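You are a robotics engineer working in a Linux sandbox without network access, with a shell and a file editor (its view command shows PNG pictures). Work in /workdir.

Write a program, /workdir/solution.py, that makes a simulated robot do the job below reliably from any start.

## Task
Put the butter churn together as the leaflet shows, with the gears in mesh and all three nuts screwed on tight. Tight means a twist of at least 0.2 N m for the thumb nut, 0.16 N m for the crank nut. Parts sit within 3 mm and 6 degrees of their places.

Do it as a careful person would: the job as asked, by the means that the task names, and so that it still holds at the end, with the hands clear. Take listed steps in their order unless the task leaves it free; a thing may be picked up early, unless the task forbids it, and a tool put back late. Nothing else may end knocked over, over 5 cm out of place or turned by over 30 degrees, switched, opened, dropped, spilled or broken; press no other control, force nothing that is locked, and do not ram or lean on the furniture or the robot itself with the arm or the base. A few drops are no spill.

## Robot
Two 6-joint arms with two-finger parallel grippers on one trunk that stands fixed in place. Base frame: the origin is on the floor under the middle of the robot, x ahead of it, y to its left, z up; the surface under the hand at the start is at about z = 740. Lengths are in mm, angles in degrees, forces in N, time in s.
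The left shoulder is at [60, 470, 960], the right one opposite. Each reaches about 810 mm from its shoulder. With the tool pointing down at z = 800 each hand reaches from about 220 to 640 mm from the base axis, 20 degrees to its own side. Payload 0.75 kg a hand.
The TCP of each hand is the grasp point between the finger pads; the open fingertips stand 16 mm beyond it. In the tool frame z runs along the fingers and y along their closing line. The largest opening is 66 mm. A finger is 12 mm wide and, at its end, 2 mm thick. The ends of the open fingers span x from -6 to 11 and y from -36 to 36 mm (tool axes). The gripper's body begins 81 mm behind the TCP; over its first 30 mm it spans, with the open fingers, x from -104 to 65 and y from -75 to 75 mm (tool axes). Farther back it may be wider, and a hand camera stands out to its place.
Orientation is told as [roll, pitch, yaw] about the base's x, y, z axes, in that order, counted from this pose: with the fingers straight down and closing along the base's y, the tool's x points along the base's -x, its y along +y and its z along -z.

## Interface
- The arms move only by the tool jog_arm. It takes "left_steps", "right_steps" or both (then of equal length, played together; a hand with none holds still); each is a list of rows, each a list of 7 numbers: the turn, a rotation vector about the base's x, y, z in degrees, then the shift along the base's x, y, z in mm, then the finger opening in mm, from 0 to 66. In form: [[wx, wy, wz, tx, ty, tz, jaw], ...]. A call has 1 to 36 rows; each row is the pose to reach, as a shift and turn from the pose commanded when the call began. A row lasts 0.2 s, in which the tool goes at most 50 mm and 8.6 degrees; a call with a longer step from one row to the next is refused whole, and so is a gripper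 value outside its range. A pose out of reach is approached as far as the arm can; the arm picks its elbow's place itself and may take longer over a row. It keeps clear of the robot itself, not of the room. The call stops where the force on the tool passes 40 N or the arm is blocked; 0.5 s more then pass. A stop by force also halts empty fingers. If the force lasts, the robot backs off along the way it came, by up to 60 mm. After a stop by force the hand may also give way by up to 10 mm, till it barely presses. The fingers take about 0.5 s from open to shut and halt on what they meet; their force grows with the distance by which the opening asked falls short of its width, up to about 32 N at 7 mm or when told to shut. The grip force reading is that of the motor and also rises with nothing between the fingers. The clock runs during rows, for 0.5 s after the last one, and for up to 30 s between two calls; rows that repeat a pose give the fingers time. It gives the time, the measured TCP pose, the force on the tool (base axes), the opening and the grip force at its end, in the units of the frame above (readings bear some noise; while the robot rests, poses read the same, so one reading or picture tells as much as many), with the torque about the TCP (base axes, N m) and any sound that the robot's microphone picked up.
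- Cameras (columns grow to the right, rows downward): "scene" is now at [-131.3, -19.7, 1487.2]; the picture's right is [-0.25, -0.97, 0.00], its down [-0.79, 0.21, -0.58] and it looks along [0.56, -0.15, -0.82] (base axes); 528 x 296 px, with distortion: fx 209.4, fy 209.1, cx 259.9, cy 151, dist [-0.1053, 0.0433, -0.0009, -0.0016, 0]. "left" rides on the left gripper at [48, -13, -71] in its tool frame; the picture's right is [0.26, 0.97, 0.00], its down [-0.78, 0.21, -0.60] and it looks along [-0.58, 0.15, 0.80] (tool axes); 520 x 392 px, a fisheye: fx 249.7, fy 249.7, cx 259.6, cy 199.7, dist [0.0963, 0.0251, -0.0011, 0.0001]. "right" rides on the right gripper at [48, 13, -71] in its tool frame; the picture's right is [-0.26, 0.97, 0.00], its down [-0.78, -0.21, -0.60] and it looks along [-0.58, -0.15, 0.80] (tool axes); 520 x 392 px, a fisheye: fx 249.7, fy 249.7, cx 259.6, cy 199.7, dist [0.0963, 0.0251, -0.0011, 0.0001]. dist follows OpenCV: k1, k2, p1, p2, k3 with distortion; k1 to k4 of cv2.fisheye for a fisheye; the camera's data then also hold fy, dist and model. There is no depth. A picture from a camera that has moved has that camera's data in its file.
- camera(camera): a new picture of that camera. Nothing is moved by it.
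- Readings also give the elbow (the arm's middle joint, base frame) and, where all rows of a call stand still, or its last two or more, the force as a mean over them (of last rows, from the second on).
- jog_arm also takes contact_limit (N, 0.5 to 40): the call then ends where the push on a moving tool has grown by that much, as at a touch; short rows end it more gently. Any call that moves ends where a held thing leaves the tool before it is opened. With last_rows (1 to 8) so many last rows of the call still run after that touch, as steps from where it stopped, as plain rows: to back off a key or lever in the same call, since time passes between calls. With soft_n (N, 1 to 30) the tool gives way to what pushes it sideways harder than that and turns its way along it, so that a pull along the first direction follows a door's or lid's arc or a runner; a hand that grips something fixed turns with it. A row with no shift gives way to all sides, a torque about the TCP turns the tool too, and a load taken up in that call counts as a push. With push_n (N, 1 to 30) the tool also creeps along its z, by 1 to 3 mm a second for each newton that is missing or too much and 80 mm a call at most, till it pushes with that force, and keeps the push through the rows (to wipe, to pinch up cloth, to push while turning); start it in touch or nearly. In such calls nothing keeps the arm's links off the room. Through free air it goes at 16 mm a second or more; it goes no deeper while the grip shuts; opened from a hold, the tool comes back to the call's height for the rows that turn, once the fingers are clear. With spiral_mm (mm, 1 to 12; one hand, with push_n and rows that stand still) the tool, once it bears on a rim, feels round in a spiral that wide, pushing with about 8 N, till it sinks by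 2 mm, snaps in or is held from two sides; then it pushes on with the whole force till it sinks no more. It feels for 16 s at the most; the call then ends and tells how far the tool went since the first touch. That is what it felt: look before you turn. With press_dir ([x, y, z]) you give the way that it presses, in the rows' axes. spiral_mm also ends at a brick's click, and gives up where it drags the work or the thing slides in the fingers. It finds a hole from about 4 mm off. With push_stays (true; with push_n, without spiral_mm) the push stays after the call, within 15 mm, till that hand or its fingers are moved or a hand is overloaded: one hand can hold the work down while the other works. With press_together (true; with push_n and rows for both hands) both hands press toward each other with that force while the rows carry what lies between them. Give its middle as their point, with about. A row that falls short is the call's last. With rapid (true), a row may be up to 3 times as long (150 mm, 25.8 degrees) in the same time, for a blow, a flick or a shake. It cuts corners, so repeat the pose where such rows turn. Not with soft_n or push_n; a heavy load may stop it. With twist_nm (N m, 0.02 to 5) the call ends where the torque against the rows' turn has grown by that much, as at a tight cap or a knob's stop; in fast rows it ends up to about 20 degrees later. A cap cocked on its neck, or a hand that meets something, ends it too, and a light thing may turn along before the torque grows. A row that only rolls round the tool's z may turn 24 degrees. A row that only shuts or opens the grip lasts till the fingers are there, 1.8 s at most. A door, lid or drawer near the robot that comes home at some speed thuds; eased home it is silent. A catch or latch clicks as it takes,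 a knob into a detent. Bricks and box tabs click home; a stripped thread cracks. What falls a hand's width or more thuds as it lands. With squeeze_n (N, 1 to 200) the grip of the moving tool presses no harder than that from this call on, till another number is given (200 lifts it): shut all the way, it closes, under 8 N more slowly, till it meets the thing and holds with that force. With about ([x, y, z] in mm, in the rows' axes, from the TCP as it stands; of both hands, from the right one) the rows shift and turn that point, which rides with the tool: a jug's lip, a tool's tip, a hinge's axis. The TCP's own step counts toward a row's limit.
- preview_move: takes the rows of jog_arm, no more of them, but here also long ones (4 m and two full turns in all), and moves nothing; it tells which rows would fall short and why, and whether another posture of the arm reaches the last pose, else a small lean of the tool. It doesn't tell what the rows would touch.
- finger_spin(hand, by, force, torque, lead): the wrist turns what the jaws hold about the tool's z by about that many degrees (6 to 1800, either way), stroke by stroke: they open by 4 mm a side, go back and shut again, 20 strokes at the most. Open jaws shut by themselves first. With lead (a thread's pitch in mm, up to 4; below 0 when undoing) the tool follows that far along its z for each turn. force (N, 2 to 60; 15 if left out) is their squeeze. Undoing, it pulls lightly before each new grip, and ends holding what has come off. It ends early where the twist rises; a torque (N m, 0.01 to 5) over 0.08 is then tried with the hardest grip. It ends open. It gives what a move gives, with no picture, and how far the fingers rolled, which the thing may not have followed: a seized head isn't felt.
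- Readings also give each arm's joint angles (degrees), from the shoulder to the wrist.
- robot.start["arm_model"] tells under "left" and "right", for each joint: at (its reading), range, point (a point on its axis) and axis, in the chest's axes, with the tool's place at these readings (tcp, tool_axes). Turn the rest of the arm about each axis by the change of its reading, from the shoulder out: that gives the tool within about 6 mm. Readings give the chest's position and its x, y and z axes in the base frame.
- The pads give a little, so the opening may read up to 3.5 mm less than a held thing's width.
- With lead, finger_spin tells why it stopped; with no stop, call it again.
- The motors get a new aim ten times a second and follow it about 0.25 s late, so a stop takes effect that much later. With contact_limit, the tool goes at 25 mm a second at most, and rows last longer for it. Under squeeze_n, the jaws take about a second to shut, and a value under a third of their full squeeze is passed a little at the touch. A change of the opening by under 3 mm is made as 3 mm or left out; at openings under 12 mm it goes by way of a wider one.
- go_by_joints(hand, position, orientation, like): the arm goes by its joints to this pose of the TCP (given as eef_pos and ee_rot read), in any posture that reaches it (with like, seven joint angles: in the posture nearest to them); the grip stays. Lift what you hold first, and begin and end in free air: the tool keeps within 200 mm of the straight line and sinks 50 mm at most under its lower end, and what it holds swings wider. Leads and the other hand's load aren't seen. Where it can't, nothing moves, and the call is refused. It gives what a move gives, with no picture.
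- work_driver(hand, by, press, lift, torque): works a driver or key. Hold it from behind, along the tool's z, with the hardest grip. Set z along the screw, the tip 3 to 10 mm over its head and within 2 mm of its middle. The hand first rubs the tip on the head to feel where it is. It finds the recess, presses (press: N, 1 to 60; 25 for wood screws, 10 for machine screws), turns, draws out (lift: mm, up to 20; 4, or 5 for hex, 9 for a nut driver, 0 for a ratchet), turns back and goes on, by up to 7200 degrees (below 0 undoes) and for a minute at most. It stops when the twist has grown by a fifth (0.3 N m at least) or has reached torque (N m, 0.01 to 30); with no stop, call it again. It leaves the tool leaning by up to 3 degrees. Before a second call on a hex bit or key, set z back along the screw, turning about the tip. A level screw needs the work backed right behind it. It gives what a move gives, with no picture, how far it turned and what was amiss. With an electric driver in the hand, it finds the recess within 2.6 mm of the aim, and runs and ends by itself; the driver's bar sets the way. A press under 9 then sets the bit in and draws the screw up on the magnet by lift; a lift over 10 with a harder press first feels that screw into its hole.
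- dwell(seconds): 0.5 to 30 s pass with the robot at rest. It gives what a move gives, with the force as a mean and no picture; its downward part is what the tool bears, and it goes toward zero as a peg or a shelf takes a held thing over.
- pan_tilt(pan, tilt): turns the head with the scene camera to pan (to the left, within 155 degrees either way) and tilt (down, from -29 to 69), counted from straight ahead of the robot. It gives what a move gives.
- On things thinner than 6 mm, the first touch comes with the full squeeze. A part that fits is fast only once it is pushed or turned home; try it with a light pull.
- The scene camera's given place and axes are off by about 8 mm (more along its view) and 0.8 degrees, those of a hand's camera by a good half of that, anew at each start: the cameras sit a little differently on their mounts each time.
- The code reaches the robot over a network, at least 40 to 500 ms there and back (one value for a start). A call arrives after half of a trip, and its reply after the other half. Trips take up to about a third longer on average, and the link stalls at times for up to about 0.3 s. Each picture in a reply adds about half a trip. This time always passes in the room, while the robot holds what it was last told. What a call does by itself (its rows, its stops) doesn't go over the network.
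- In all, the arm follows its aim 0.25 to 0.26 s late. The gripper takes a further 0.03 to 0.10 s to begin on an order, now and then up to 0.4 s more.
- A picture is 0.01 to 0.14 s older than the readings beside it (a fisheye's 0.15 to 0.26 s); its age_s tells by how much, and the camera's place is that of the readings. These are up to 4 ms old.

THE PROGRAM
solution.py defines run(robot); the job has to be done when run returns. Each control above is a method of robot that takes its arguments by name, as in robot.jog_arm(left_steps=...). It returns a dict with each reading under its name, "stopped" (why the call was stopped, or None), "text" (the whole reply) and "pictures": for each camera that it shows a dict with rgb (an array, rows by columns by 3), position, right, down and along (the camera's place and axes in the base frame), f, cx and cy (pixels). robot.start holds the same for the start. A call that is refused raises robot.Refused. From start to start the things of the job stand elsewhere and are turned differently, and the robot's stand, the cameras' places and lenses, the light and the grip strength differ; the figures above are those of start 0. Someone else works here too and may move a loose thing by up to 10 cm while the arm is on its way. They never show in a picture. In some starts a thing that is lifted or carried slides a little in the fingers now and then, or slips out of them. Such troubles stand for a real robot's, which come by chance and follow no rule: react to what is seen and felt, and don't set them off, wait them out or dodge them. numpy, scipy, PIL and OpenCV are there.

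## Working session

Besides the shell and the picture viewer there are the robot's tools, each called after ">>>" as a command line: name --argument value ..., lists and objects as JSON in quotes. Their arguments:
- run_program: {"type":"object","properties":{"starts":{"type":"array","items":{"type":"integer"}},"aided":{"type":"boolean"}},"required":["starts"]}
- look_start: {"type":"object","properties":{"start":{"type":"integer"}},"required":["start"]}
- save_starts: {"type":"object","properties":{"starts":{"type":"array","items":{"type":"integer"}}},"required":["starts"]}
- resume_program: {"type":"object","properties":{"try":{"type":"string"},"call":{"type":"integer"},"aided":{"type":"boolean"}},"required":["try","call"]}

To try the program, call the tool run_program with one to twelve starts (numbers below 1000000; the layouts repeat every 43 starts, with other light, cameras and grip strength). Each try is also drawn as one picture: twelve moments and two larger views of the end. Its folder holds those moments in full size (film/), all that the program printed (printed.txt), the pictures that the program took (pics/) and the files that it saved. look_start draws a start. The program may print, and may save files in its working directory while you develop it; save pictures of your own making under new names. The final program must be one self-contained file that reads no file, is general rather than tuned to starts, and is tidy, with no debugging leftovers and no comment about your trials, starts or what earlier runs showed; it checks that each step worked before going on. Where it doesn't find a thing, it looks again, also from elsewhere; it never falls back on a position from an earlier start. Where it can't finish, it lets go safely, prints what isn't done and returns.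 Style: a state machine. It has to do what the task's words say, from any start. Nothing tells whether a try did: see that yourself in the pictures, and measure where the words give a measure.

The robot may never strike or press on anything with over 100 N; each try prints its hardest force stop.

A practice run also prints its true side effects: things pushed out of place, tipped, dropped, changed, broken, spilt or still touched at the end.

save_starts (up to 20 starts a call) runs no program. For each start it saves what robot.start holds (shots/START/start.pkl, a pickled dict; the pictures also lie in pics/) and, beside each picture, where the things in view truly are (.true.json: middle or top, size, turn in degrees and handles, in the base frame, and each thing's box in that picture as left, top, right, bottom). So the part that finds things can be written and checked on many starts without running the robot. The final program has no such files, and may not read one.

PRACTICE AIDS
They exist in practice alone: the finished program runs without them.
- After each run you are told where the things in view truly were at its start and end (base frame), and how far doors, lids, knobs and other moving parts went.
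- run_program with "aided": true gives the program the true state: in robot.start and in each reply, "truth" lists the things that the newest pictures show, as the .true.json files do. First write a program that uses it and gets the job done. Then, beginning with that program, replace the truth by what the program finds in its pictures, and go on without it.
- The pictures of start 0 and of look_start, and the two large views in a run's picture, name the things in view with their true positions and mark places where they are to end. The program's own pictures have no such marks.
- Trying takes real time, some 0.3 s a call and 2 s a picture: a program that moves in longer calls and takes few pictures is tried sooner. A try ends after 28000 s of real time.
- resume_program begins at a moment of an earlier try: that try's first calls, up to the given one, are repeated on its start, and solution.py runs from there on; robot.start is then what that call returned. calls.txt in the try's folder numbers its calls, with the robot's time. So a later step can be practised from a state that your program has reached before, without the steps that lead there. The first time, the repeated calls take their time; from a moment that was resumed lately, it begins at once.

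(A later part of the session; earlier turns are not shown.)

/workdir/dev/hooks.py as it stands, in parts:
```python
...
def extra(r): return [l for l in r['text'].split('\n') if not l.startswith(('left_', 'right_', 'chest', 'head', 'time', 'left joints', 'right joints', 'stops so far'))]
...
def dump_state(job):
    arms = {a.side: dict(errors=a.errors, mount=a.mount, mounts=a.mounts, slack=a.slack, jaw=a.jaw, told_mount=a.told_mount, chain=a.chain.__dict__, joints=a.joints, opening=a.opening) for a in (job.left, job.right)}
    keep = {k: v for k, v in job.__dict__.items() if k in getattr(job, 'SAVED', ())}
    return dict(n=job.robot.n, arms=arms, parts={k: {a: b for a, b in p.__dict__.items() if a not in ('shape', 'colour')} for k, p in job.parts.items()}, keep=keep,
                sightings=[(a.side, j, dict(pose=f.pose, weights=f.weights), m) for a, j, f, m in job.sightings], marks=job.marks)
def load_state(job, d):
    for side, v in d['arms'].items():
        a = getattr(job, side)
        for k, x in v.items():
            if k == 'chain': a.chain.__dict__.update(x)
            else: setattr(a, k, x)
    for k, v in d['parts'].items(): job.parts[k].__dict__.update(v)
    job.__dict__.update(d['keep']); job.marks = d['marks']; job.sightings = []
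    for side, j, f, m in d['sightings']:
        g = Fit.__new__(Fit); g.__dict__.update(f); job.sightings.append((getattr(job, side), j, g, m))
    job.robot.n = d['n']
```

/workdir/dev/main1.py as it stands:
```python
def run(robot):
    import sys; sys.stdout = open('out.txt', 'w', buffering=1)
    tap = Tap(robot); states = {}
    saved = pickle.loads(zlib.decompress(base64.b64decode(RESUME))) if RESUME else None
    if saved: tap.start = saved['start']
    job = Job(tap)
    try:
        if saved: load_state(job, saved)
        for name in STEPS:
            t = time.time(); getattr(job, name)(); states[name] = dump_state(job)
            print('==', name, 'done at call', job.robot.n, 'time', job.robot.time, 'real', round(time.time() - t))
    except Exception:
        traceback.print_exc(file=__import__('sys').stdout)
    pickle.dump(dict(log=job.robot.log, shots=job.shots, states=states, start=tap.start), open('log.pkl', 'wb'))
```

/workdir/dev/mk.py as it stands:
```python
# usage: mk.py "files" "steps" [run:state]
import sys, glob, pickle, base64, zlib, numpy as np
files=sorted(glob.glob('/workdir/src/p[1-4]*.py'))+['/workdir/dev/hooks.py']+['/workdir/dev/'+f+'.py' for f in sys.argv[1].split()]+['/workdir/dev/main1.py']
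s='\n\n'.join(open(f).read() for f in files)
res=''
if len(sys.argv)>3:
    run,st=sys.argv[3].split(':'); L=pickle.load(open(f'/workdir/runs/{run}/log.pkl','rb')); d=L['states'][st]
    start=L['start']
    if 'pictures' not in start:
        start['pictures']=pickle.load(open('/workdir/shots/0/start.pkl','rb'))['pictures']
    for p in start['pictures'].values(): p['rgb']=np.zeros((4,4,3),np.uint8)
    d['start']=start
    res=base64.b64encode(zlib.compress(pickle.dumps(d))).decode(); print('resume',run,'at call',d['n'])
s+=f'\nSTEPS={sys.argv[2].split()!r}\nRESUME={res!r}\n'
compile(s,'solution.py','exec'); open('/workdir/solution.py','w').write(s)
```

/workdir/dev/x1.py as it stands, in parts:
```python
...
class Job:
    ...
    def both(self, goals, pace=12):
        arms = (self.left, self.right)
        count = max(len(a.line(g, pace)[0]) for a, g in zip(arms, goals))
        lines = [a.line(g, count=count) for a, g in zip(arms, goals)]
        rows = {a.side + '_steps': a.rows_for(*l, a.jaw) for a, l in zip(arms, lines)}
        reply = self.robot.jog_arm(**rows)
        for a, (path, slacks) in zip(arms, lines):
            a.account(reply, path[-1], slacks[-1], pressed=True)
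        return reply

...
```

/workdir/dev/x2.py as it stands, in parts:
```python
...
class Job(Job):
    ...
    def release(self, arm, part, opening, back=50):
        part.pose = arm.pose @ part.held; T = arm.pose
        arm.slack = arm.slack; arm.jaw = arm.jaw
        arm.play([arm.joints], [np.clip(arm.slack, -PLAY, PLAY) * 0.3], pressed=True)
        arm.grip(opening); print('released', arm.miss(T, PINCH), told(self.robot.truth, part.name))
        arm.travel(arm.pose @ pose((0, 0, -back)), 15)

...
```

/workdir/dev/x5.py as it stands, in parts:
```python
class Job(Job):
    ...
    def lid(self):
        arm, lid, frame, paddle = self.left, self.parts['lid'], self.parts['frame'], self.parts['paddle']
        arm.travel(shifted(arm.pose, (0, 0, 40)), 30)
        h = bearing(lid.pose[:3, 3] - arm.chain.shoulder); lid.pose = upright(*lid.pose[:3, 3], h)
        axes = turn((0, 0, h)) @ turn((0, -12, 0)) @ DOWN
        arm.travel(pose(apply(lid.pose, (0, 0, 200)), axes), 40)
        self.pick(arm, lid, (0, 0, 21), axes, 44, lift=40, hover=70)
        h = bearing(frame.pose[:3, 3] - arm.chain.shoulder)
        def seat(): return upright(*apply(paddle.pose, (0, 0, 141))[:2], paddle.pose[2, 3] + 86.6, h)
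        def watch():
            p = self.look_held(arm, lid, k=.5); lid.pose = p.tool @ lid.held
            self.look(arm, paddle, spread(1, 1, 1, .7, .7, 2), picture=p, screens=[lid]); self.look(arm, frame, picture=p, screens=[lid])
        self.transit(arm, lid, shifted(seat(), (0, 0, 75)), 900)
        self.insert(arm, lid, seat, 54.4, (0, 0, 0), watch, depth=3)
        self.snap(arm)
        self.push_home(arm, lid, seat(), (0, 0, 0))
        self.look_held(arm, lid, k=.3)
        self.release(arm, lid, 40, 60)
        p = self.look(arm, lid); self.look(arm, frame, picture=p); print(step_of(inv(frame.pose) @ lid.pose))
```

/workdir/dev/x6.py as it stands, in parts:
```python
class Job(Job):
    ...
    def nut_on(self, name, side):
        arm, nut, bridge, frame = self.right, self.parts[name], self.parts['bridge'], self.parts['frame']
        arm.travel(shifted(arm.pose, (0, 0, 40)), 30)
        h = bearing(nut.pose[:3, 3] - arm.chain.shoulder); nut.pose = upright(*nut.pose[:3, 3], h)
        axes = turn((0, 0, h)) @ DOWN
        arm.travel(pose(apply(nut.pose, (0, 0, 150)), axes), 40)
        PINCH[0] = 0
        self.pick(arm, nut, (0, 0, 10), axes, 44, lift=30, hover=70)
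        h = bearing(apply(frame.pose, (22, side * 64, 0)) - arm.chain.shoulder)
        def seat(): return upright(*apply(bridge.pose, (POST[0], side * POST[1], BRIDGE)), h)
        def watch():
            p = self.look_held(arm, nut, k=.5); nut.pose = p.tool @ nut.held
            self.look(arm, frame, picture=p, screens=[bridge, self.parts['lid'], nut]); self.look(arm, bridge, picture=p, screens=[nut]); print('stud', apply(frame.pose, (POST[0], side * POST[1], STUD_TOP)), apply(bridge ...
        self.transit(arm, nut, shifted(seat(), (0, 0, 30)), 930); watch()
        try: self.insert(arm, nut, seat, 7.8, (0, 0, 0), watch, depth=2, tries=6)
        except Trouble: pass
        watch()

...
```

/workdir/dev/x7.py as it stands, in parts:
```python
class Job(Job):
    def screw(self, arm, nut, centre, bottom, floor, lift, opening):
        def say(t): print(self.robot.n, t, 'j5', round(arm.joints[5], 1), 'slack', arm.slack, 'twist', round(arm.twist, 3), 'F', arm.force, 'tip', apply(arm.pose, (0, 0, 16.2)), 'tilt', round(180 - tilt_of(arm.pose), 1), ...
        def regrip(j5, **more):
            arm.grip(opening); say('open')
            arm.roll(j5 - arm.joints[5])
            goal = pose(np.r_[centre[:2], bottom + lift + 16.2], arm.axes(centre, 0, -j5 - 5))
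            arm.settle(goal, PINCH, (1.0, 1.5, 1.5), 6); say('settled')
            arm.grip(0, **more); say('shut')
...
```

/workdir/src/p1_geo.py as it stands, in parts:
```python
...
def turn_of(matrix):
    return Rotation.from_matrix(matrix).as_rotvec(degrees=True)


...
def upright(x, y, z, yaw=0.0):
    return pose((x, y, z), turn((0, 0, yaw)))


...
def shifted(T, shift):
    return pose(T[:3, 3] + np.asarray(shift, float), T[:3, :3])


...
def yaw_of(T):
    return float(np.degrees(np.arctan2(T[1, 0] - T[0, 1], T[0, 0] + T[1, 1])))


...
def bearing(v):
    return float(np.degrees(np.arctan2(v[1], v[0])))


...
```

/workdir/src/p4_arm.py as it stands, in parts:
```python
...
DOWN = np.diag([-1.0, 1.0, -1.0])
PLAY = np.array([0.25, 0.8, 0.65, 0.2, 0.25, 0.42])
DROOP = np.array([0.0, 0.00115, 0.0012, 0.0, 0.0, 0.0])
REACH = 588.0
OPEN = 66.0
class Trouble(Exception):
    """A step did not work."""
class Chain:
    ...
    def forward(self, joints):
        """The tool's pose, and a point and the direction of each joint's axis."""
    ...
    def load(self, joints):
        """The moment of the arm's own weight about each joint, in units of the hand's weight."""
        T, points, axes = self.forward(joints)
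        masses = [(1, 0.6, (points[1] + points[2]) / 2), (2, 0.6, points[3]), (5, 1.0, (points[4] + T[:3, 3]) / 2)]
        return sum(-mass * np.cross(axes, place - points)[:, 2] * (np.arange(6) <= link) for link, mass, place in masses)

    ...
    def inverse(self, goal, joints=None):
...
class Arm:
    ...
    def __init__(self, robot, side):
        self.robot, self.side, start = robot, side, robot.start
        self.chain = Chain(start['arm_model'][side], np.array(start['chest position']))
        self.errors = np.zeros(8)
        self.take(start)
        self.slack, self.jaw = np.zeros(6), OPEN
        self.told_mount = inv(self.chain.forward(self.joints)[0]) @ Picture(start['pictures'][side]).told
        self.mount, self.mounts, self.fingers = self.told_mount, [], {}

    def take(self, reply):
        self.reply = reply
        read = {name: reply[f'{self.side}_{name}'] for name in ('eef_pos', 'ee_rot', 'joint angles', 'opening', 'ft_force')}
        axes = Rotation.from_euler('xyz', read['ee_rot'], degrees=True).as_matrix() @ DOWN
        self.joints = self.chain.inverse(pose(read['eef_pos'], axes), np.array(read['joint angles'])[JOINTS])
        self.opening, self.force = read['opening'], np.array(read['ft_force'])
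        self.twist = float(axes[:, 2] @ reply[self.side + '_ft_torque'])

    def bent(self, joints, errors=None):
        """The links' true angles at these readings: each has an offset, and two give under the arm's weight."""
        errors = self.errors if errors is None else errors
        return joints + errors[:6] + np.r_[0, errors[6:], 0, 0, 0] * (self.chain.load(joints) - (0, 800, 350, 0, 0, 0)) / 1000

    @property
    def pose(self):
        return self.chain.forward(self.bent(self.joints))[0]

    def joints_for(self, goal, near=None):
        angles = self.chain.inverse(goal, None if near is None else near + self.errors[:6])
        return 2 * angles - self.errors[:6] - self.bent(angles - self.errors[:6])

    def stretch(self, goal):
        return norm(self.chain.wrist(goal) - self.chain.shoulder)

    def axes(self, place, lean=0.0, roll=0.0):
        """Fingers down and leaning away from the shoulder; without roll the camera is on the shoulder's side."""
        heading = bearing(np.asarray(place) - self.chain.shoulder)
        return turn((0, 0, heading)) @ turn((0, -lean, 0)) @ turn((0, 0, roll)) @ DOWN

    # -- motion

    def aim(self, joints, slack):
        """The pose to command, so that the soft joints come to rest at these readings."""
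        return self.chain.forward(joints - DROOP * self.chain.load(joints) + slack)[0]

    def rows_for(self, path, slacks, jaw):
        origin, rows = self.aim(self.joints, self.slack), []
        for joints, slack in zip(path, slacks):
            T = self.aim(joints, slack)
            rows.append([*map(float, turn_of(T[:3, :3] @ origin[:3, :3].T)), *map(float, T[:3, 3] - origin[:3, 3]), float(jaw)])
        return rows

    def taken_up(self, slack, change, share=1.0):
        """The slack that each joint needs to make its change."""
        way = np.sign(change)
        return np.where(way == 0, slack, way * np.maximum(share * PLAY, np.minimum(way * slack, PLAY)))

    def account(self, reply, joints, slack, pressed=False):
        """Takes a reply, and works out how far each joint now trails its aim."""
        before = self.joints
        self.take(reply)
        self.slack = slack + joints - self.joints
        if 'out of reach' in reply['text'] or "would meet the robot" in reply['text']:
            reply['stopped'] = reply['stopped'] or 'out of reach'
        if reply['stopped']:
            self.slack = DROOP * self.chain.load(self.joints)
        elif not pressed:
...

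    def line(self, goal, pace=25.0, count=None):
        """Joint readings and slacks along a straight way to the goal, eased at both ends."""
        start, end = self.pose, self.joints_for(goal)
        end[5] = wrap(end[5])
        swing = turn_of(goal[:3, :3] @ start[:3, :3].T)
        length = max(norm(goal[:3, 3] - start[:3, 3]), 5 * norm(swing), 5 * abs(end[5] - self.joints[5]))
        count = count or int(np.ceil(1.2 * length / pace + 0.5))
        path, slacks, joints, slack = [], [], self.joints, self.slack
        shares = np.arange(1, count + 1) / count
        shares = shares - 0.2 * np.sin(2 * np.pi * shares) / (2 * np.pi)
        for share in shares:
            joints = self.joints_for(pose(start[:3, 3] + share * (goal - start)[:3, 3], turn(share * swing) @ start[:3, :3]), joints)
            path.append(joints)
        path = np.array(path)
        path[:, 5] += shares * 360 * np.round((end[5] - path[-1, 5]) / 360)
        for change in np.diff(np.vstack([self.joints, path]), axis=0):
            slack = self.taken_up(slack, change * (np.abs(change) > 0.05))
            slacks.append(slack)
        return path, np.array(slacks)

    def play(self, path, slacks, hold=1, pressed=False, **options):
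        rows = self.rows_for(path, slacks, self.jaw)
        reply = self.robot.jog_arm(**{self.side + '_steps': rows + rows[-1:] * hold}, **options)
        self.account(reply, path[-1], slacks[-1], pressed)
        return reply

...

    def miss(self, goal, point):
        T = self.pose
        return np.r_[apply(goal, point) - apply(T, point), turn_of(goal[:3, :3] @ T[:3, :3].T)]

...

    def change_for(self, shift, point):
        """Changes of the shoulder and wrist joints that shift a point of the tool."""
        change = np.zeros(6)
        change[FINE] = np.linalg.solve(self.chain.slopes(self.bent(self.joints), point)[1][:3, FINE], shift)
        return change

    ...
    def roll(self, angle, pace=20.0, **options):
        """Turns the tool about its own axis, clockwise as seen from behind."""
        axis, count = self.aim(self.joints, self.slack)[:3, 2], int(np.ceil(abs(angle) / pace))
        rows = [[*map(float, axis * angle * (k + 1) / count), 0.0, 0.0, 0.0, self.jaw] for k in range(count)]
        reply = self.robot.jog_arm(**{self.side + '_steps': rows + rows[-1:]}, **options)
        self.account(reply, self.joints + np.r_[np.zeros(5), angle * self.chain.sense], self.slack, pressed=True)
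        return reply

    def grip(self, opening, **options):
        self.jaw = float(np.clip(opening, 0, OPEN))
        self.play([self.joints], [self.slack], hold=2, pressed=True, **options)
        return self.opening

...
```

```bash
cd /workdir; cat runs/019_start0/out.txt
```

```text
256 fwd j5 159.7 slack [-0.3   1.02  1.85  0.54 -2.53  0.45] twist -0.197 F [-6.8 -8.  10.1] tip [ 321.04 -113.46  890.51] tilt 1.4 open 26.2 32.1 [] [([322.0, -116.0], [887.0, 902.0], 77.0, 0)]
257 open j5 160.0 slack [-0.22  0.2   1.83  0.38 -1.93  0.23] twist -0.093 F [-0.2 -0.5  2.3] tip [ 321.76 -112.59  884.06] tilt 1.6 open 37.2 0.0 [] [([322.0, -116.0], [887.0, 902.0], 77.0, 0)]
Traceback (most recent call last):
  File "solution.py", line 1306, in run
    t = time.time(); getattr(job, name)(); states[name] = dump_state(job)
                     ~~~~~~~~~~~~~~~~~~^^
  File "solution.py", line 1294, in spin
    self.screw(arm, nut, centre, centre[2], centre[2] - 7.6, 5.5, 37)
    ~~~~~~~~~~^^^^^^^^^^^^^^^^^^^^^^^^^^^^^^^^^^^^^^^^^^^^^^^^^^^^^^^
  File "solution.py", line 1283, in screw
    regrip(-160, squeeze_n=15)
    ~~~~~~^^^^^^^^^^^^^^^^^^^^
  File "solution.py", line 1276, in regrip
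    arm.settle(goal, PINCH, (1.0, 1.5, 1.5), 6); say('settled')
    ~~~~~~~~~~^^^^^^^^^^^^^^^^^^^^^^^^^^^^^^^^^
  File "solution.py", line 788, in settle
    self.play([self.joints + change * moving], [slack], pressed=True)
    ~~~~~~~~~^^^^^^^^^^^^^^^^^^^^^^^^^^^^^^^^^^^^^^^^^^^^^^^^^^^^^^^^
  File "solution.py", line 751, in play
    reply = self.robot.jog_arm(**{self.side + '_steps': rows + rows[-1:] * hold}, **options)
  File "solution.py", line 897, in call
    rep = getattr(s.r, name)(**kw)
Refused: row 1 steps farther than a row can; nothing moved
```

```bash
cd /workdir; python3 - <<'E'
s=open('src/p4_arm.py').read()
s=s.replace('''            self.play([self.joints + change * moving], [slack], pressed=True)
''','''            self.shift(change * moving, slack)
''')
s=s.replace('''    def change_for(self''','''    def shift(self, change, slack, **options):
        """A small move of the joints, which ends with this slack."""
        count = int(np.abs(change + slack - self.slack).sum() / 4) + 1
        shares = np.arange(1, count + 1)[:, None] / count
        return self.play(self.joints + shares * change, self.slack + shares * (slack - self.slack), pressed=True, **options)

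    def relax(self):
        """Stops pressing on whatever the hand touches."""
        self.shift(np.zeros(6), np.zeros(6))

    def change_for(self''')
open('src/p4_arm.py','w').write(s)
s=open('dev/x7.py').read()
s=s.replace("arm.grip(opening); say('open')\n            arm.roll","arm.relax(); arm.grip(opening); say('open')\n            arm.roll")
s=s.replace("goal = pose(np.r_[centre[:2], bottom + lift + 16.2], arm.axes(centre, 0, -j5 - 5))","goal = upright(*centre[:2], bottom + lift + 16.2, yaw_of(arm.pose @ pose(axes=DOWN))) @ pose(axes=DOWN)")
open('dev/x7.py','w').write(s)
E
python3 dev/mk.py "x1 x2 x2b x5 x6 x7" "spin" 017_start0:nut1
```

```text
resume 017_start0 at call 255
```

>>> resume_program --try "017_start0" --call 255 --aided true

```text
start 0: the program ran to its end; ended at 681 s after 106 calls; force stops 0; side effects: none; picture: runs/020_start0/film.png
truly, at the start (base frame, mm): churn frame middle [523.0, -60.0, 814.0], turned -90.0 degrees; churn jar middle [591.0, 101.0, 796.0], turned -90.0 degrees; churn paddle middle [589.0, 348.0, 817.0], turned -90.0 degrees; churn lid middle [589.0, 234.0, 759.0], turned -90.0 degrees; churn bridge middle [578.0, -280.0, 768.0], turned -90.0 degrees; small gear middle [538.0, -212.0, 754.0], turned -90.0 degrees; large gear middle [456.0, -228.0, 760.0], turned -90.0 degrees; crank middle [263.0, -429.0, 757.0], turned 99.0 degrees; thumb nut middle [593.0, -408.0, 753.0], turned -90.0 degrees; thumb nut middle [547.0, -394.0, 753.0], turned 178.0 degrees; crank nut middle [445.0, -313.0, 755.0], turned 26.0 degrees; enamel tray middle [518.0, -310.0, 747.0], turned -90.0 degrees; enamel tray middle [589.0, 220.0, 750.0], turned -90.0 degrees; butter churn leaflet middle [748.0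, -60.0, 873.0], turned -90.0 degrees
truly, at the end (base frame, mm): churn frame middle [296.0, -54.0, 814.0], turned -88.0 degrees; churn jar middle [296.0, -55.0, 802.0], turned -132.0 degrees; churn paddle middle [297.0, -55.0, 829.0], turned -145.0 degrees; churn lid middle [297.0, -55.0, 859.0], turned -136.0 degrees; churn bridge middle [286.0, -55.0, 895.0], turned -88.0 degrees; large gear middle [456.0, -228.0, 760.0], turned -90.0 degrees; crank middle [263.0, -429.0, 757.0], turned 99.0 degrees; thumb nut middle [593.0, -408.0, 753.0], turned -90.0 degrees; thumb nut middle [321.0, -117.0, 888.0], turned -14.0 degrees; crank nut middle [445.0, -313.0, 755.0], turned 26.0 degrees; enamel tray middle [518.0, -310.0, 747.0], turned -90.0 degrees; coffee jug middle [627.0, 600.0, 975.0], turned 0.0 degrees; enamel tray middle [590.0, 219.0, 750.0], turned -89.0 degrees; butter churn leaflet middle [748.0, -60.0, 873.0], turned -90.0 degrees
```

```bash
cd /workdir; cat runs/020_start0/out.txt | cut -c1-250
```

```text
256 fwd j5 159.7 slack [-0.3   1.02  1.85  0.54 -2.53  0.45] twist -0.197 F [-6.8 -8.  10.1] tip [ 321.04 -113.46  890.51] tilt 1.4 open 26.2 32.1 [] [([322.0, -116.0], [887.0, 902.0], 77.0, 0)]
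258 open j5 159.9 slack [-0.08 -0.44  1.2   0.32 -1.84 -0.12] twist -0.061 F [-1.5 -2.2 -1.6] tip [ 321.08 -114.29  893.13] tilt 2.5 open 37.2 0.1 [] [([322.0, -116.0], [887.0, 902.0], 77.0, 0)]
265 settled j5 -160.1 slack [-0.01 -0.05  1.34 -0.2  -1.91 -0.03] twist 0.092 F [-6.2 -6.3 -0.5] tip [ 319.17 -112.55  894.65] tilt 3.1 open 37.2 0.1 [] [([322.0, -116.0], [887.0, 902.0], 77.0, 0)]
266 shut j5 -160.1 slack [ 0.07 -0.38  1.74 -0.14 -2.43 -0.  ] twist 0.025 F [-4.4 -5.6  0.9] tip [ 319.74 -113.08  894.15] tilt 3.5 open 27.2 13.1 [] [([322.0, -116.0], [887.0, 902.0], 77.0, 0)]
267 fwd j5 159.4 slack [-0.08 -0.29  1.4   0.44 -1.95  0.63] twist -0.166 F [-4.  -6.   0.3] tip [ 320.56 -113.71  893.09] tilt 3.2 open 27.0 15.1 [] [([322.0, -116.0], [886.0, 901.0], 114.0, 0)]
269 open j5 159.5 slack [-0.12 -0.76  1.5   0.4  -1.99 -0.09] twist -0.001 F [-1.5 -3.4 -3. ] tip [ 320.96 -114.07  894.73] tilt 4.5 open 36.9 0.0 [] [([322.0, -116.0], [886.0, 901.0], 113.0, 0)]
276 settled j5 -159.7 slack [ 0.   -0.1   1.42  0.09 -1.98 -0.03] twist 0.015 F [-5.4 -6.8 -0.5] tip [ 320.08 -113.19  893.58] tilt 3.5 open 36.9 0.1 [] [([322.0, -116.0], [886.0, 901.0], 113.0, 0)]
277 shut j5 -159.7 slack [ 0.07 -0.27  1.73 -0.01 -2.09 -0.04] twist 0.02 F [-5.  -5.5 -0.4] tip [ 320.93 -112.36  893.77] tilt 3.5 open 27.2 16.2 [] [([322.0, -116.0], [886.0, 901.0], 113.0, 0)]
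278 fwd j5 159.4 slack [-0.09 -0.28  1.47  0.41 -1.94  0.51] twist -0.189 F [-5.2 -6.8 -0.6] tip [ 320.67 -113.3   892.46] tilt 3.5 open 27.2 16.0 [] [([322.0, -116.0], [885.0, 900.0], 158.0, 0)]
280 open j5 159.6 slack [-0.05 -0.74  1.44  0.36 -1.87 -0.11] twist -0.034 F [-2.2 -3.6 -2.3] tip [ 321.47 -113.74  894.  ] tilt 4.7 open 37.2 0.1 [] [([322.0, -116.0], [885.0, 900.0], 158.0, 0)]
287 settled j5 -159.9 slack [ 0.    0.    1.03 -0.21 -1.64  0.01] twist 0.085 F [-6.2 -6.  -1.1] tip [ 319.38 -112.4   896.99] tilt 2.3 open 37.2 0.1 [] [([322.0, -116.0], [885.0, 900.0], 158.0, 0)]
288 shut j5 -159.9 slack [ 0.07 -0.24  1.45 -0.15 -2.27  0.02] twist 0.077 F [-4.2 -4.7  0.6] tip [ 319.77 -113.04  897.28] tilt 2.7 open 26.6 12.7 [] [([322.0, -116.0], [885.0, 900.0], 158.0, 0)]
289 fwd j5 159.8 slack [-0.14 -0.41  1.57  0.57 -2.35  0.17] twist -0.155 F [-6.8 -8.5 -0.3] tip [ 320.68 -113.57  896.54] tilt 2.7 open 26.6 12.5 [] [([322.0, -116.0], [884.0, 899.0], -161.0, 0)]
291 open j5 159.8 slack [-0.05 -0.76  1.35  0.36 -1.76  0.01] twist -0.011 F [-3.  -3.7 -2.3] tip [ 321.38 -114.11  897.48] tilt 3.9 open 36.7 0.1 [] [([322.0, -116.0], [884.0, 899.0], -161.0, 0)]
293 settled j5 -159.5 slack [ 0.31 -1.36  2.08 -0.1  -2.1   0.47] twist -0.105 F [8.1 6.9 0.4] tip [ 321.57 -112.27  890.78] tilt 1.2 open 36.7 0.1 [] [([322.0, -116.0], [884.0, 899.0], -161.0, 0)]
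294 shut j5 -159.4 slack [ 0.22 -1.2   1.83 -0.06 -1.91  0.38] twist -0.019 F [ 2.6  2.4 -0.6] tip [ 320.8  -112.35  890.79] tilt 1.1 open 27.4 12.3 [] [([322.0, -116.0], [884.0, 899.0], -160.0, 0)]
295 fwd j5 160.0 slack [-0.04 -0.54  1.13  0.57 -1.48  0.41] twist -0.142 F [-3.6 -3.5 -1.7] tip [ 320.09 -113.86  892.45] tilt 0.8 open 27.4 12.8 [] [([321.0, -116.0], [883.0, 898.0], -118.0, 0)]
297 open j5 160.0 slack [-0.03 -0.65  1.19  0.25 -1.74 -0.02] twist -0.075 F [-2.4 -2.3 -2.4] tip [ 320.29 -114.73  893.35] tilt 2.0 open 37.2 0.0 [] [([321.0, -116.0], [883.0, 898.0], -118.0, 0)]
304 settled j5 -160.5 slack [ 0.07  0.07  0.86  0.05 -1.38  0.2 ] twist 0.058 F [-5.9 -6.7 -0.9] tip [ 320.76 -113.31  894.34] tilt 2.2 open 37.2 0.0 [] [([321.0, -116.0], [883.0, 898.0], -118.0, 0)]
305 shut j5 -160.5 slack [ 0.07 -0.13  1.22 -0.05 -1.82  0.2 ] twist -0.026 F [-4.4 -4.7 -0.8] tip [ 320.5  -112.99  894.61] tilt 2.5 open 26.8 16.0 [] [([321.0, -116.0], [883.0, 898.0], -118.0, 0)]
306 fwd j5 159.7 slack [-0.16 -0.33  1.11  0.44 -1.66  0.53] twist -0.166 F [-5.6 -6.6  0.1] tip [ 320.43 -113.22  892.51] tilt 2.6 open 26.4 14.4 [] [([321.0, -116.0], [882.0, 897.0], -70.0, 0)]
308 open j5 159.7 slack [-0.04 -0.66  1.45  0.25 -1.67 -0.03] twist -0.048 F [-2.3 -5.3 -1.4] tip [ 321.52 -112.77  894.64] tilt 3.5 open 37.4 0.0 [] [([321.0, -116.0], [882.0, 897.0], -70.0, 0)]
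315 settled j5 -160.1 slack [ 0.05 -0.46  1.61 -0.17 -2.1   0.09] twist 0.066 F [-6.6 -6.4 -1.1] tip [ 320.01 -111.79  892.02] tilt 2.9 open 37.4 0.0 [] [([321.0, -116.0], [882.0, 897.0], -70.0, 0)]
316 shut j5 -160.1 slack [ 0.16 -0.47  1.61 -0.11 -1.88 -0.01] twist 0.106 F [-3.6 -4.5 -0.2] tip [ 321.34 -111.82  891.85] tilt 2.7 open 27.4 12.1 [] [([321.0, -116.0], [882.0, 897.0], -69.0, 0)]
317 fwd j5 159.2 slack [-0.11 -0.54  1.25  0.57 -2.08  0.78] twist -0.281 F [-5.9 -8.4  0.4] tip [ 320.04 -114.44  889.66] tilt 3.3 open 27.0 15.4 [] [([321.0, -116.0], [881.0, 896.0], -5.0, 0)]
319 open j5 159.3 slack [-0.04 -0.73  1.25  0.33 -1.59 -0.06] twist -0.029 F [-2.6 -4.  -2.5] tip [ 320.84 -114.84  890.3 ] tilt 4.4 open 36.9 0.0 [] [([321.0, -116.0], [881.0, 896.0], -5.0, 0)]
326 settled j5 -160.1 slack [ 0.36 -1.43  1.8   0.02 -1.86  0.37] twist -0.097 F [ 7.4  7.4 -1. ] tip [ 321.93 -113.24  887.04] tilt 1.1 open 36.9 0.0 [] [([321.0, -116.0], [881.0, 896.0], -5.0, 0)]
327 shut j5 -160.0 slack [ 0.28 -1.29  1.61 -0.14 -1.65  0.35] twist 0.011 F [2.  2.  0.6] tip [ 320.89 -112.59  887.22] tilt 0.9 open 27.2 15.5 [] [([321.0, -116.0], [881.0, 896.0], -5.0, 0)]
328 fwd j5 -110.7 slack [ 0.    0.81  0.47 -0.   -0.   -0.  ] twist 0.244 F [ 3.   2.7 -1. ] tip [ 325.41 -113.79  887.63] tilt 0.4 open 26.2 13.3 ['stopped in row 6 (right hand): the torque grew by the amount asked; the commanded pose is now the mea
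330 open j5 -111.4 slack [-0.25  0.04  0.07  0.14 -0.43  0.7 ] twist 0.14 F [ 0.7  0.5 -3.7] tip [ 323.54 -113.91  888.24] tilt 0.7 open 37.0 0.0 [] [([321.0, -116.0], [881.0, 896.0], -6.0, 0)]
337 settled j5 -0.5 slack [-1.1  -0.83  1.9   0.99 -1.94  0.02] twist 0.063 F [ 4.8  7.2 -0.8] tip [ 318.34 -109.67  890.43] tilt 1.0 open 37.0 0.2 [] [([321.0, -116.0], [881.0, 896.0], -6.0, 0)]
338 shut j5 -0.7 slack [-0.63 -0.78  1.83  0.89 -1.84  0.24] twist 0.119 F [ 6.   7.7 -0.8] tip [ 321.05 -111.55  890.51] tilt 0.9 open 26.4 32.0 [] [([321.0, -117.0], [881.0, 896.0], -6.0, 0)]
339 tight2 j5 -0.2 slack [-0.67 -0.73  1.78  0.99 -1.81  0.76] twist -0.146 F [4.7 4.7 0.4] tip [ 320.99 -111.65  890.63] tilt 0.9 open 26.4 32.0 [] [([321.0, -117.0], [881.0, 896.0], -6.0, 0)]
340 tight2 j5 0.8 slack [-0.72 -0.73  1.78  1.06 -1.86  0.79] twist -0.167 F [ 3.3  2.  -0.3] tip [ 320.81 -111.76  890.64] tilt 1.0 open 26.4 32.0 [] [([321.0, -117.0], [881.0, 896.0], -6.0, 0)]
341 tight2 j5 1.9 slack [-0.69 -0.77  1.85  1.02 -2.02  0.62] twist -0.159 F [3.1 1.  0.5] tip [ 320.69 -112.01  890.63] tilt 1.1 open 26.4 31.6 [] [([321.0, -117.0], [881.0, 896.0], -6.0, 0)]
342 tight2 j5 2.5 slack [-0.68 -0.77  1.8   1.   -1.95  1.03] twist -0.189 F [2.  0.8 0.2] tip [ 320.69 -112.    890.42] tilt 1.0 open 26.2 31.7 [] [([321.0, -117.0], [881.0, 896.0], -6.0, 0)]
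343 tight2 j5 3.7 slack [-0.71 -0.77  1.81  1.07 -2.    0.88] twist -0.227 F [1.5 0.3 0.1] tip [ 320.61 -112.11  890.43] tilt 1.1 open 26.2 32.4 [] [([321.0, -117.0], [881.0, 896.0], -6.0, 0)]
344 tight2 j5 4.4 slack [-0.7  -0.77  1.8   1.04 -1.95  1.1 ] twist -0.332 F [6.8 6.9 0.1] tip [ 320.7  -112.    890.43] tilt 1.1 open 26.2 31.6 [] [([321.0, -117.0], [881.0, 896.0], -6.0, 0)]
345 tight2 j5 5.5 slack [-0.69 -0.75  1.76  1.   -1.98  1.03] twist -0.277 F [2.  1.1 0.9] tip [ 320.49 -112.22  890.42] tilt 1.1 open 26.0 32.5 [] [([321.0, -117.0], [881.0, 896.0], -6.0, 0)]
346 tight2 j5 6.7 slack [-0.71 -0.75  1.79  1.05 -2.05  0.88] twist -0.299 F [ 0.1 -1.4 -1.1] tip [ 320.41 -112.33  890.53] tilt 1.1 open 26.0 31.9 [] [([321.0, -117.0], [881.0, 896.0], -7.0, 0)]
347 tight2 j5 7.5 slack [-0.69 -0.74  1.75  1.02 -1.98  1.01] twist -0.363 F [ 4.9  4.7 -0.4] tip [ 320.5  -112.32  890.42] tilt 1.1 open 26.0 31.8 [] [([321.0, -117.0], [881.0, 896.0], -8.0, 0)]
348 tight2 j5 8.5 slack [-0.67 -0.73  1.76  0.98 -2.04  1.04] twist -0.39 F [2.7 1.  1. ] tip [ 320.39 -112.44  890.51] tilt 1.1 open 26.2 32.0 [] [([321.0, -117.0], [881.0, 896.0], -8.0, 0)]
349 tight2 j5 9.6 slack [-0.69 -0.77  1.82  1.03 -2.12  1.  ] twist -0.361 F [ 1.1 -1.1  0.5] tip [ 320.4  -112.45  890.52] tilt 1.2 open 26.2 31.9 [] [([321.0, -117.0], [881.0, 896.0], -9.0, 0)]
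350 tight2 j5 10.6 slack [-0.73 -0.72  1.75  1.1  -2.06  0.95] twist -0.383 F [ 0.7 -1.2  0. ] tip [ 320.32 -112.54  890.54] tilt 1.2 open 26.2 32.3 [] [([321.0, -117.0], [881.0, 896.0], -10.0, 0)]
351 tight2 j5 11.2 slack [-0.71 -0.72  1.73  1.08 -2.02  1.37] twist -0.391 F [4.3 3.1 0.3] tip [ 320.42 -112.53  890.54] tilt 1.2 open 26.2 32.1 [] [([321.0, -117.0], [881.0, 896.0], -10.0, 0)]
352 tight2 j5 12.4 slack [-0.69 -0.7   1.73  0.99 -2.16  1.12] twist -0.463 F [ 0.  -2.  -0.6] tip [ 320.   -112.88  890.61] tilt 1.2 open 26.2 32.5 [] [([321.0, -117.0], [881.0, 896.0], -11.0, 0)]
353 tight2 j5 13.1 slack [-0.72 -0.7   1.72  1.07 -2.15  1.46] twist -0.392 F [ 3.5  2.5 -0.3] tip [ 320.02 -112.88  890.63] tilt 1.2 open 26.2 32.2 [] [([321.0, -117.0], [881.0, 896.0], -11.0, 0)]
354 tight2 j5 14.3 slack [-0.69 -0.69  1.71  1.   -2.17  1.21] twist -0.404 F [-0.2 -2.4 -1.2] tip [ 319.9  -112.99  890.61] tilt 1.2 open 26.2 31.9 [] [([321.0, -117.0], [881.0, 896.0], -12.0, 0)]
355 tight2 j5 15.1 slack [-0.73 -0.68  1.7   1.08 -2.15  1.45] twist -0.522 F [ 3.8  2.6 -0.6] tip [ 319.93 -112.98  890.63] tilt 1.3 open 26.2 32.2 [] [([321.0, -117.0], [881.0, 896.0], -12.0, 0)]
356 tight2 j5 16.1 slack [-0.7  -0.71  1.74  1.02 -2.21  1.5 ] twist -0.519 F [ 3.9  2.6 -2.2] tip [ 319.9  -113.    890.61] tilt 1.2 open 26.2 31.8 [] [([321.0, -117.0], [881.0, 896.0], -13.0, 0)]
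357 tight2 j5 16.9 slack [-0.69 -0.65  1.65  0.98 -2.13  1.62] twist -0.564 F [ 2.2  1.7 -0.5] tip [ 319.8  -113.09  890.6 ] tilt 1.2 open 26.2 31.8 [] [([321.0, -117.0], [881.0, 896.0], -14.0, 0)]
358 tight2 j5 18.1 slack [-0.67 -0.63  1.63  0.98 -2.29  1.44] twist -0.354 F [-1.8 -3.6 -6.8] tip [ 319.5  -113.75  890.69] tilt 1.3 open 26.4 32.0 [] [([321.0, -117.0], [881.0, 896.0], -14.0, 0)]
359 eased j5 17.6 slack [-0.61 -0.67  1.68  0.86 -2.4  -0.07] twist 0.157 F [ 0.5  1.1 -0.5] tip [ 319.47 -113.88  890.66] tilt 1.3 open 26.2 31.6 [] [([321.0, -117.0], [881.0, 896.0], -14.0, 0)]
360 open j5 17.5 slack [-0.62 -0.68  1.73  0.9  -2.34  0.01] twist 0.105 F [ 2.   3.4 -0.6] tip [ 319.78 -113.54  890.78] tilt 1.3 open 37.2 0.1 [] [([321.0, -117.0], [881.0, 896.0], -14.0, 0)]
== spin done at call 361 time 680.1 real 141
```

```bash
cd /workdir; python3 - <<'E'
s=open('src/p4_arm.py').read()
a=s.index("    def aim(self"); b=s.index("    def line(self")
s=s[:a]+'''    @property
    def slack(self):
        """How far each joint's aim lies beyond the one that would just hold it."""
        return self.aimed - self.aim(self.joints, 0)

    def aim(self, joints, slack):
        """The angles to command, so that the soft joints come to rest at these readings."""
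        return joints - DROOP * self.chain.load(joints) - self.trail + slack

    def rows_for(self, aims):
        origin = self.chain.forward(self.aimed)[0]
        poses = [self.chain.forward(aim)[0] for aim in aims]
        return [[*map(float, turn_of(T[:3, :3] @ origin[:3, :3].T)), *map(float, (T - origin)[:3, 3]), self.jaw] for T in poses]

    def taken_up(self, slack, change, share=1.0):
        """The slack that each joint needs to make its change."""
        way = np.sign(change)
        return np.where(way == 0, slack, way * np.maximum(share * PLAY, np.minimum(way * slack, PLAY)))

    def account(self, reply, aim):
        self.take(reply)
        if 'out of reach' in reply['text'] or 'would meet the robot' in reply['text']:
            reply['stopped'] = reply['stopped'] or 'out of reach'
        self.aimed = self.joints if reply['stopped'] else aim
        self.sure &= not reply['stopped']
        return reply

    def anchor(self):
        """In free air: commands a whole pose, so that the aim is known exactly."""
        aim = self.aim(self.joints, 0)
        T = self.chain.forward(aim)[0]
        angles = Rotation.from_matrix(T[:3, :3] @ DOWN).as_euler('xyz', degrees=True)
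        self.sure = True
        self.account(self.robot.go_by_joints(hand=self.side, position=T[:3, 3].tolist(), orientation=angles.tolist()), aim)

'''+s[b:]
a=s.index("    def play(self"); b=s.index("    def miss(self")
s=s[:a]+'''    def play(self, path, slacks, hold=1, **options):
        aims = [self.aim(joints, slack) for joints, slack in zip(path, slacks)]
        return self.account(self.robot.jog_arm(**{self.side + '_steps': self.rows_for(aims + aims[-1:] * hold)}, **options), aims[-1])

    def travel(self, goal, pace=25.0, jaw=None):
        """Goes straight to a pose through free air, and learns how the joints trail their aims."""
        if self.stretch(goal) > REACH + 10:
            raise Trouble(f'the {self.side} hand cannot reach {np.round(goal[:3, 3])}')
        self.jaw = self.jaw if jaw is None else float(jaw)
        while True:
            before, (path, slacks) = self.joints, self.line(goal, pace)
            count = len(path) if len(path) <= 33 else min(33, int(len(path) * 0.6))
            reply = self.play(path[:count], slacks[:count], hold=2)
            if reply['stopped']:
                raise Trouble(f'the {self.side} arm was stopped: {reply["stopped"]}')
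            slack, moved = self.slack, np.abs(self.joints - before) > 1.5
            self.trail += np.where(moved, 0.6 * (slacks[count - 1] - slack), np.clip(slack, -PLAY, PLAY) - slack)
            if count == len(path):
                return

'''+s[b:]
s=s.replace("self.slack, self.jaw = np.zeros(6), OPEN","self.aimed, self.sure, self.trail, self.jaw = self.joints, False, np.zeros(6), OPEN")
s=s.replace(", pressed=True","")
s=s.replace("""        axis, count = self.aim(self.joints, self.slack)[:3, 2], int(np.ceil(abs(angle) / pace))
        rows = [[*map(float, axis * angle * (k + 1) / count), 0.0, 0.0, 0.0, self.jaw] for k in range(count)]
        reply = self.robot.jog_arm(**{self.side + '_steps': rows + rows[-1:]}, **options)
        self.account(reply, self.joints + np.r_[np.zeros(5), angle * self.chain.sense], self.slack)
        return reply
""","""        T, count = self.chain.forward(self.aimed)[0], int(np.ceil(abs(angle) / pace))
        rows = [[*map(float, T[:3, 2] * angle * (k + 1) / count), 0.0, 0.0, 0.0, self.jaw] for k in range(count)]
        aim = self.chain.inverse(T @ upright(0, 0, 0, angle), self.aimed + np.r_[np.zeros(5), angle * self.chain.sense])
        return self.account(self.robot.jog_arm(**{self.side + '_steps': rows + rows[-1:]}, **options), aim)
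""")
open('src/p4_arm.py','w').write(s)
s=open('dev/hooks.py').read()
s=s.replace("slack=a.slack,","aimed=a.aimed, sure=a.sure, trail=a.trail,")
s=s.replace("            else: setattr(a, k, x)","            elif k == 'slack': a.aimed = v['joints']; a.sure = False\n            else: setattr(a, k, x)")
open('dev/hooks.py','w').write(s)
for f in ('x1','x2','x5','x6','x7'):
    s=open(f'dev/{f}.py').read()
    s=s.replace(", pressed=True","")
    s=s.replace("""        rows = {a.side + '_steps': a.rows_for(*l, a.jaw) for a, l in zip(arms, lines)}
        reply = self.robot.jog_arm(**rows)
        for a, (path, slacks) in zip(arms, lines):
            a.account(reply, path[-1], slacks[-1])
""","""        aims = [[a.aim(*row) for row in zip(*l)] for a, l in zip(arms, lines)]
        reply = self.robot.jog_arm(**{a.side + '_steps': a.rows_for(m) for a, m in zip(arms, aims)})
        for a, m in zip(arms, aims): a.account(reply, m[-1])
""")
    s=s.replace("""        arm.slack = arm.slack; arm.jaw = arm.jaw
        arm.play([arm.joints], [np.clip(arm.slack, -PLAY, PLAY) * 0.3])
""","        arm.relax()\n")
    s=s.replace("        arm.travel(shifted(arm.pose, (0, 0, 40)), 30)\n        h = bearing(nut","        arm.travel(shifted(arm.pose, (0, 0, 40)), 30); j = arm.joints; arm.anchor(); print('anchor', arm.joints - j, arm.slack, extra(arm.reply))\n        h = bearing(nut")
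    s=s.replace("depth=2, tries=6","depth=2, tries=1")
    open(f'dev/{f}.py','w').write(s)
E
grep -n "self.joints + shares" src/p4_arm.py; python3 dev/mk.py "x1 x2 x2b x5 x6 x7" "nut1 spin" 017_start0:bridge
```

```text
210:        return self.play(self.joints + shares * change, self.slack + shares * (slack - self.slack), **options)
227:        return self.play(self.joints + shares * change, self.slack + shares * (slack - self.slack))
resume 017_start0 at call 224
```

>>> resume_program --try "017_start0" --call 224 --aided true

```text
start 0: the program ran to its end; ended at 743 s after 152 calls; force stops 0; side effects: none; picture: runs/021_start0/film.png
truly, at the start (base frame, mm): churn frame middle [523.0, -60.0, 814.0], turned -90.0 degrees; churn jar middle [591.0, 101.0, 796.0], turned -90.0 degrees; churn paddle middle [589.0, 348.0, 817.0], turned -90.0 degrees; churn lid middle [589.0, 234.0, 759.0], turned -90.0 degrees; churn bridge middle [578.0, -280.0, 768.0], turned -90.0 degrees; small gear middle [538.0, -212.0, 754.0], turned -90.0 degrees; large gear middle [456.0, -228.0, 760.0], turned -90.0 degrees; crank middle [263.0, -429.0, 757.0], turned 99.0 degrees; thumb nut middle [593.0, -408.0, 753.0], turned -90.0 degrees; thumb nut middle [547.0, -394.0, 753.0], turned 178.0 degrees; crank nut middle [445.0, -313.0, 755.0], turned 26.0 degrees; enamel tray middle [518.0, -310.0, 747.0], turned -90.0 degrees; enamel tray middle [589.0, 220.0, 750.0], turned -90.0 degrees; butter churn leaflet middle [748.0, -60.0, 873.0], turned -90.0 degrees
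truly, at the end (base frame, mm): churn frame middle [317.0, -48.0, 814.0], turned -70.0 degrees; churn jar middle [318.0, -50.0, 802.0], turned -114.0 degrees; churn paddle middle [318.0, -50.0, 829.0], turned -127.0 degrees; churn lid middle [318.0, -50.0, 859.0], turned -118.0 degrees; churn bridge middle [308.0, -52.0, 895.0], turned -70.0 degrees; large gear middle [456.0, -228.0, 760.0], turned -90.0 degrees; crank middle [263.0, -429.0, 757.0], turned 99.0 degrees; thumb nut middle [593.0, -408.0, 753.0], turned -90.0 degrees; thumb nut middle [360.0, -100.0, 888.0], turned 9.0 degrees; crank nut middle [445.0, -313.0, 755.0], turned 26.0 degrees; enamel tray middle [518.0, -310.0, 747.0], turned -90.0 degrees; coffee jug middle [627.0, 600.0, 975.0], turned 0.0 degrees; enamel tray middle [590.0, 219.0, 750.0], turned -89.0 degrees; butter churn leaflet middle [748.0, -60.0, 873.0], turned -90.0 degrees
```

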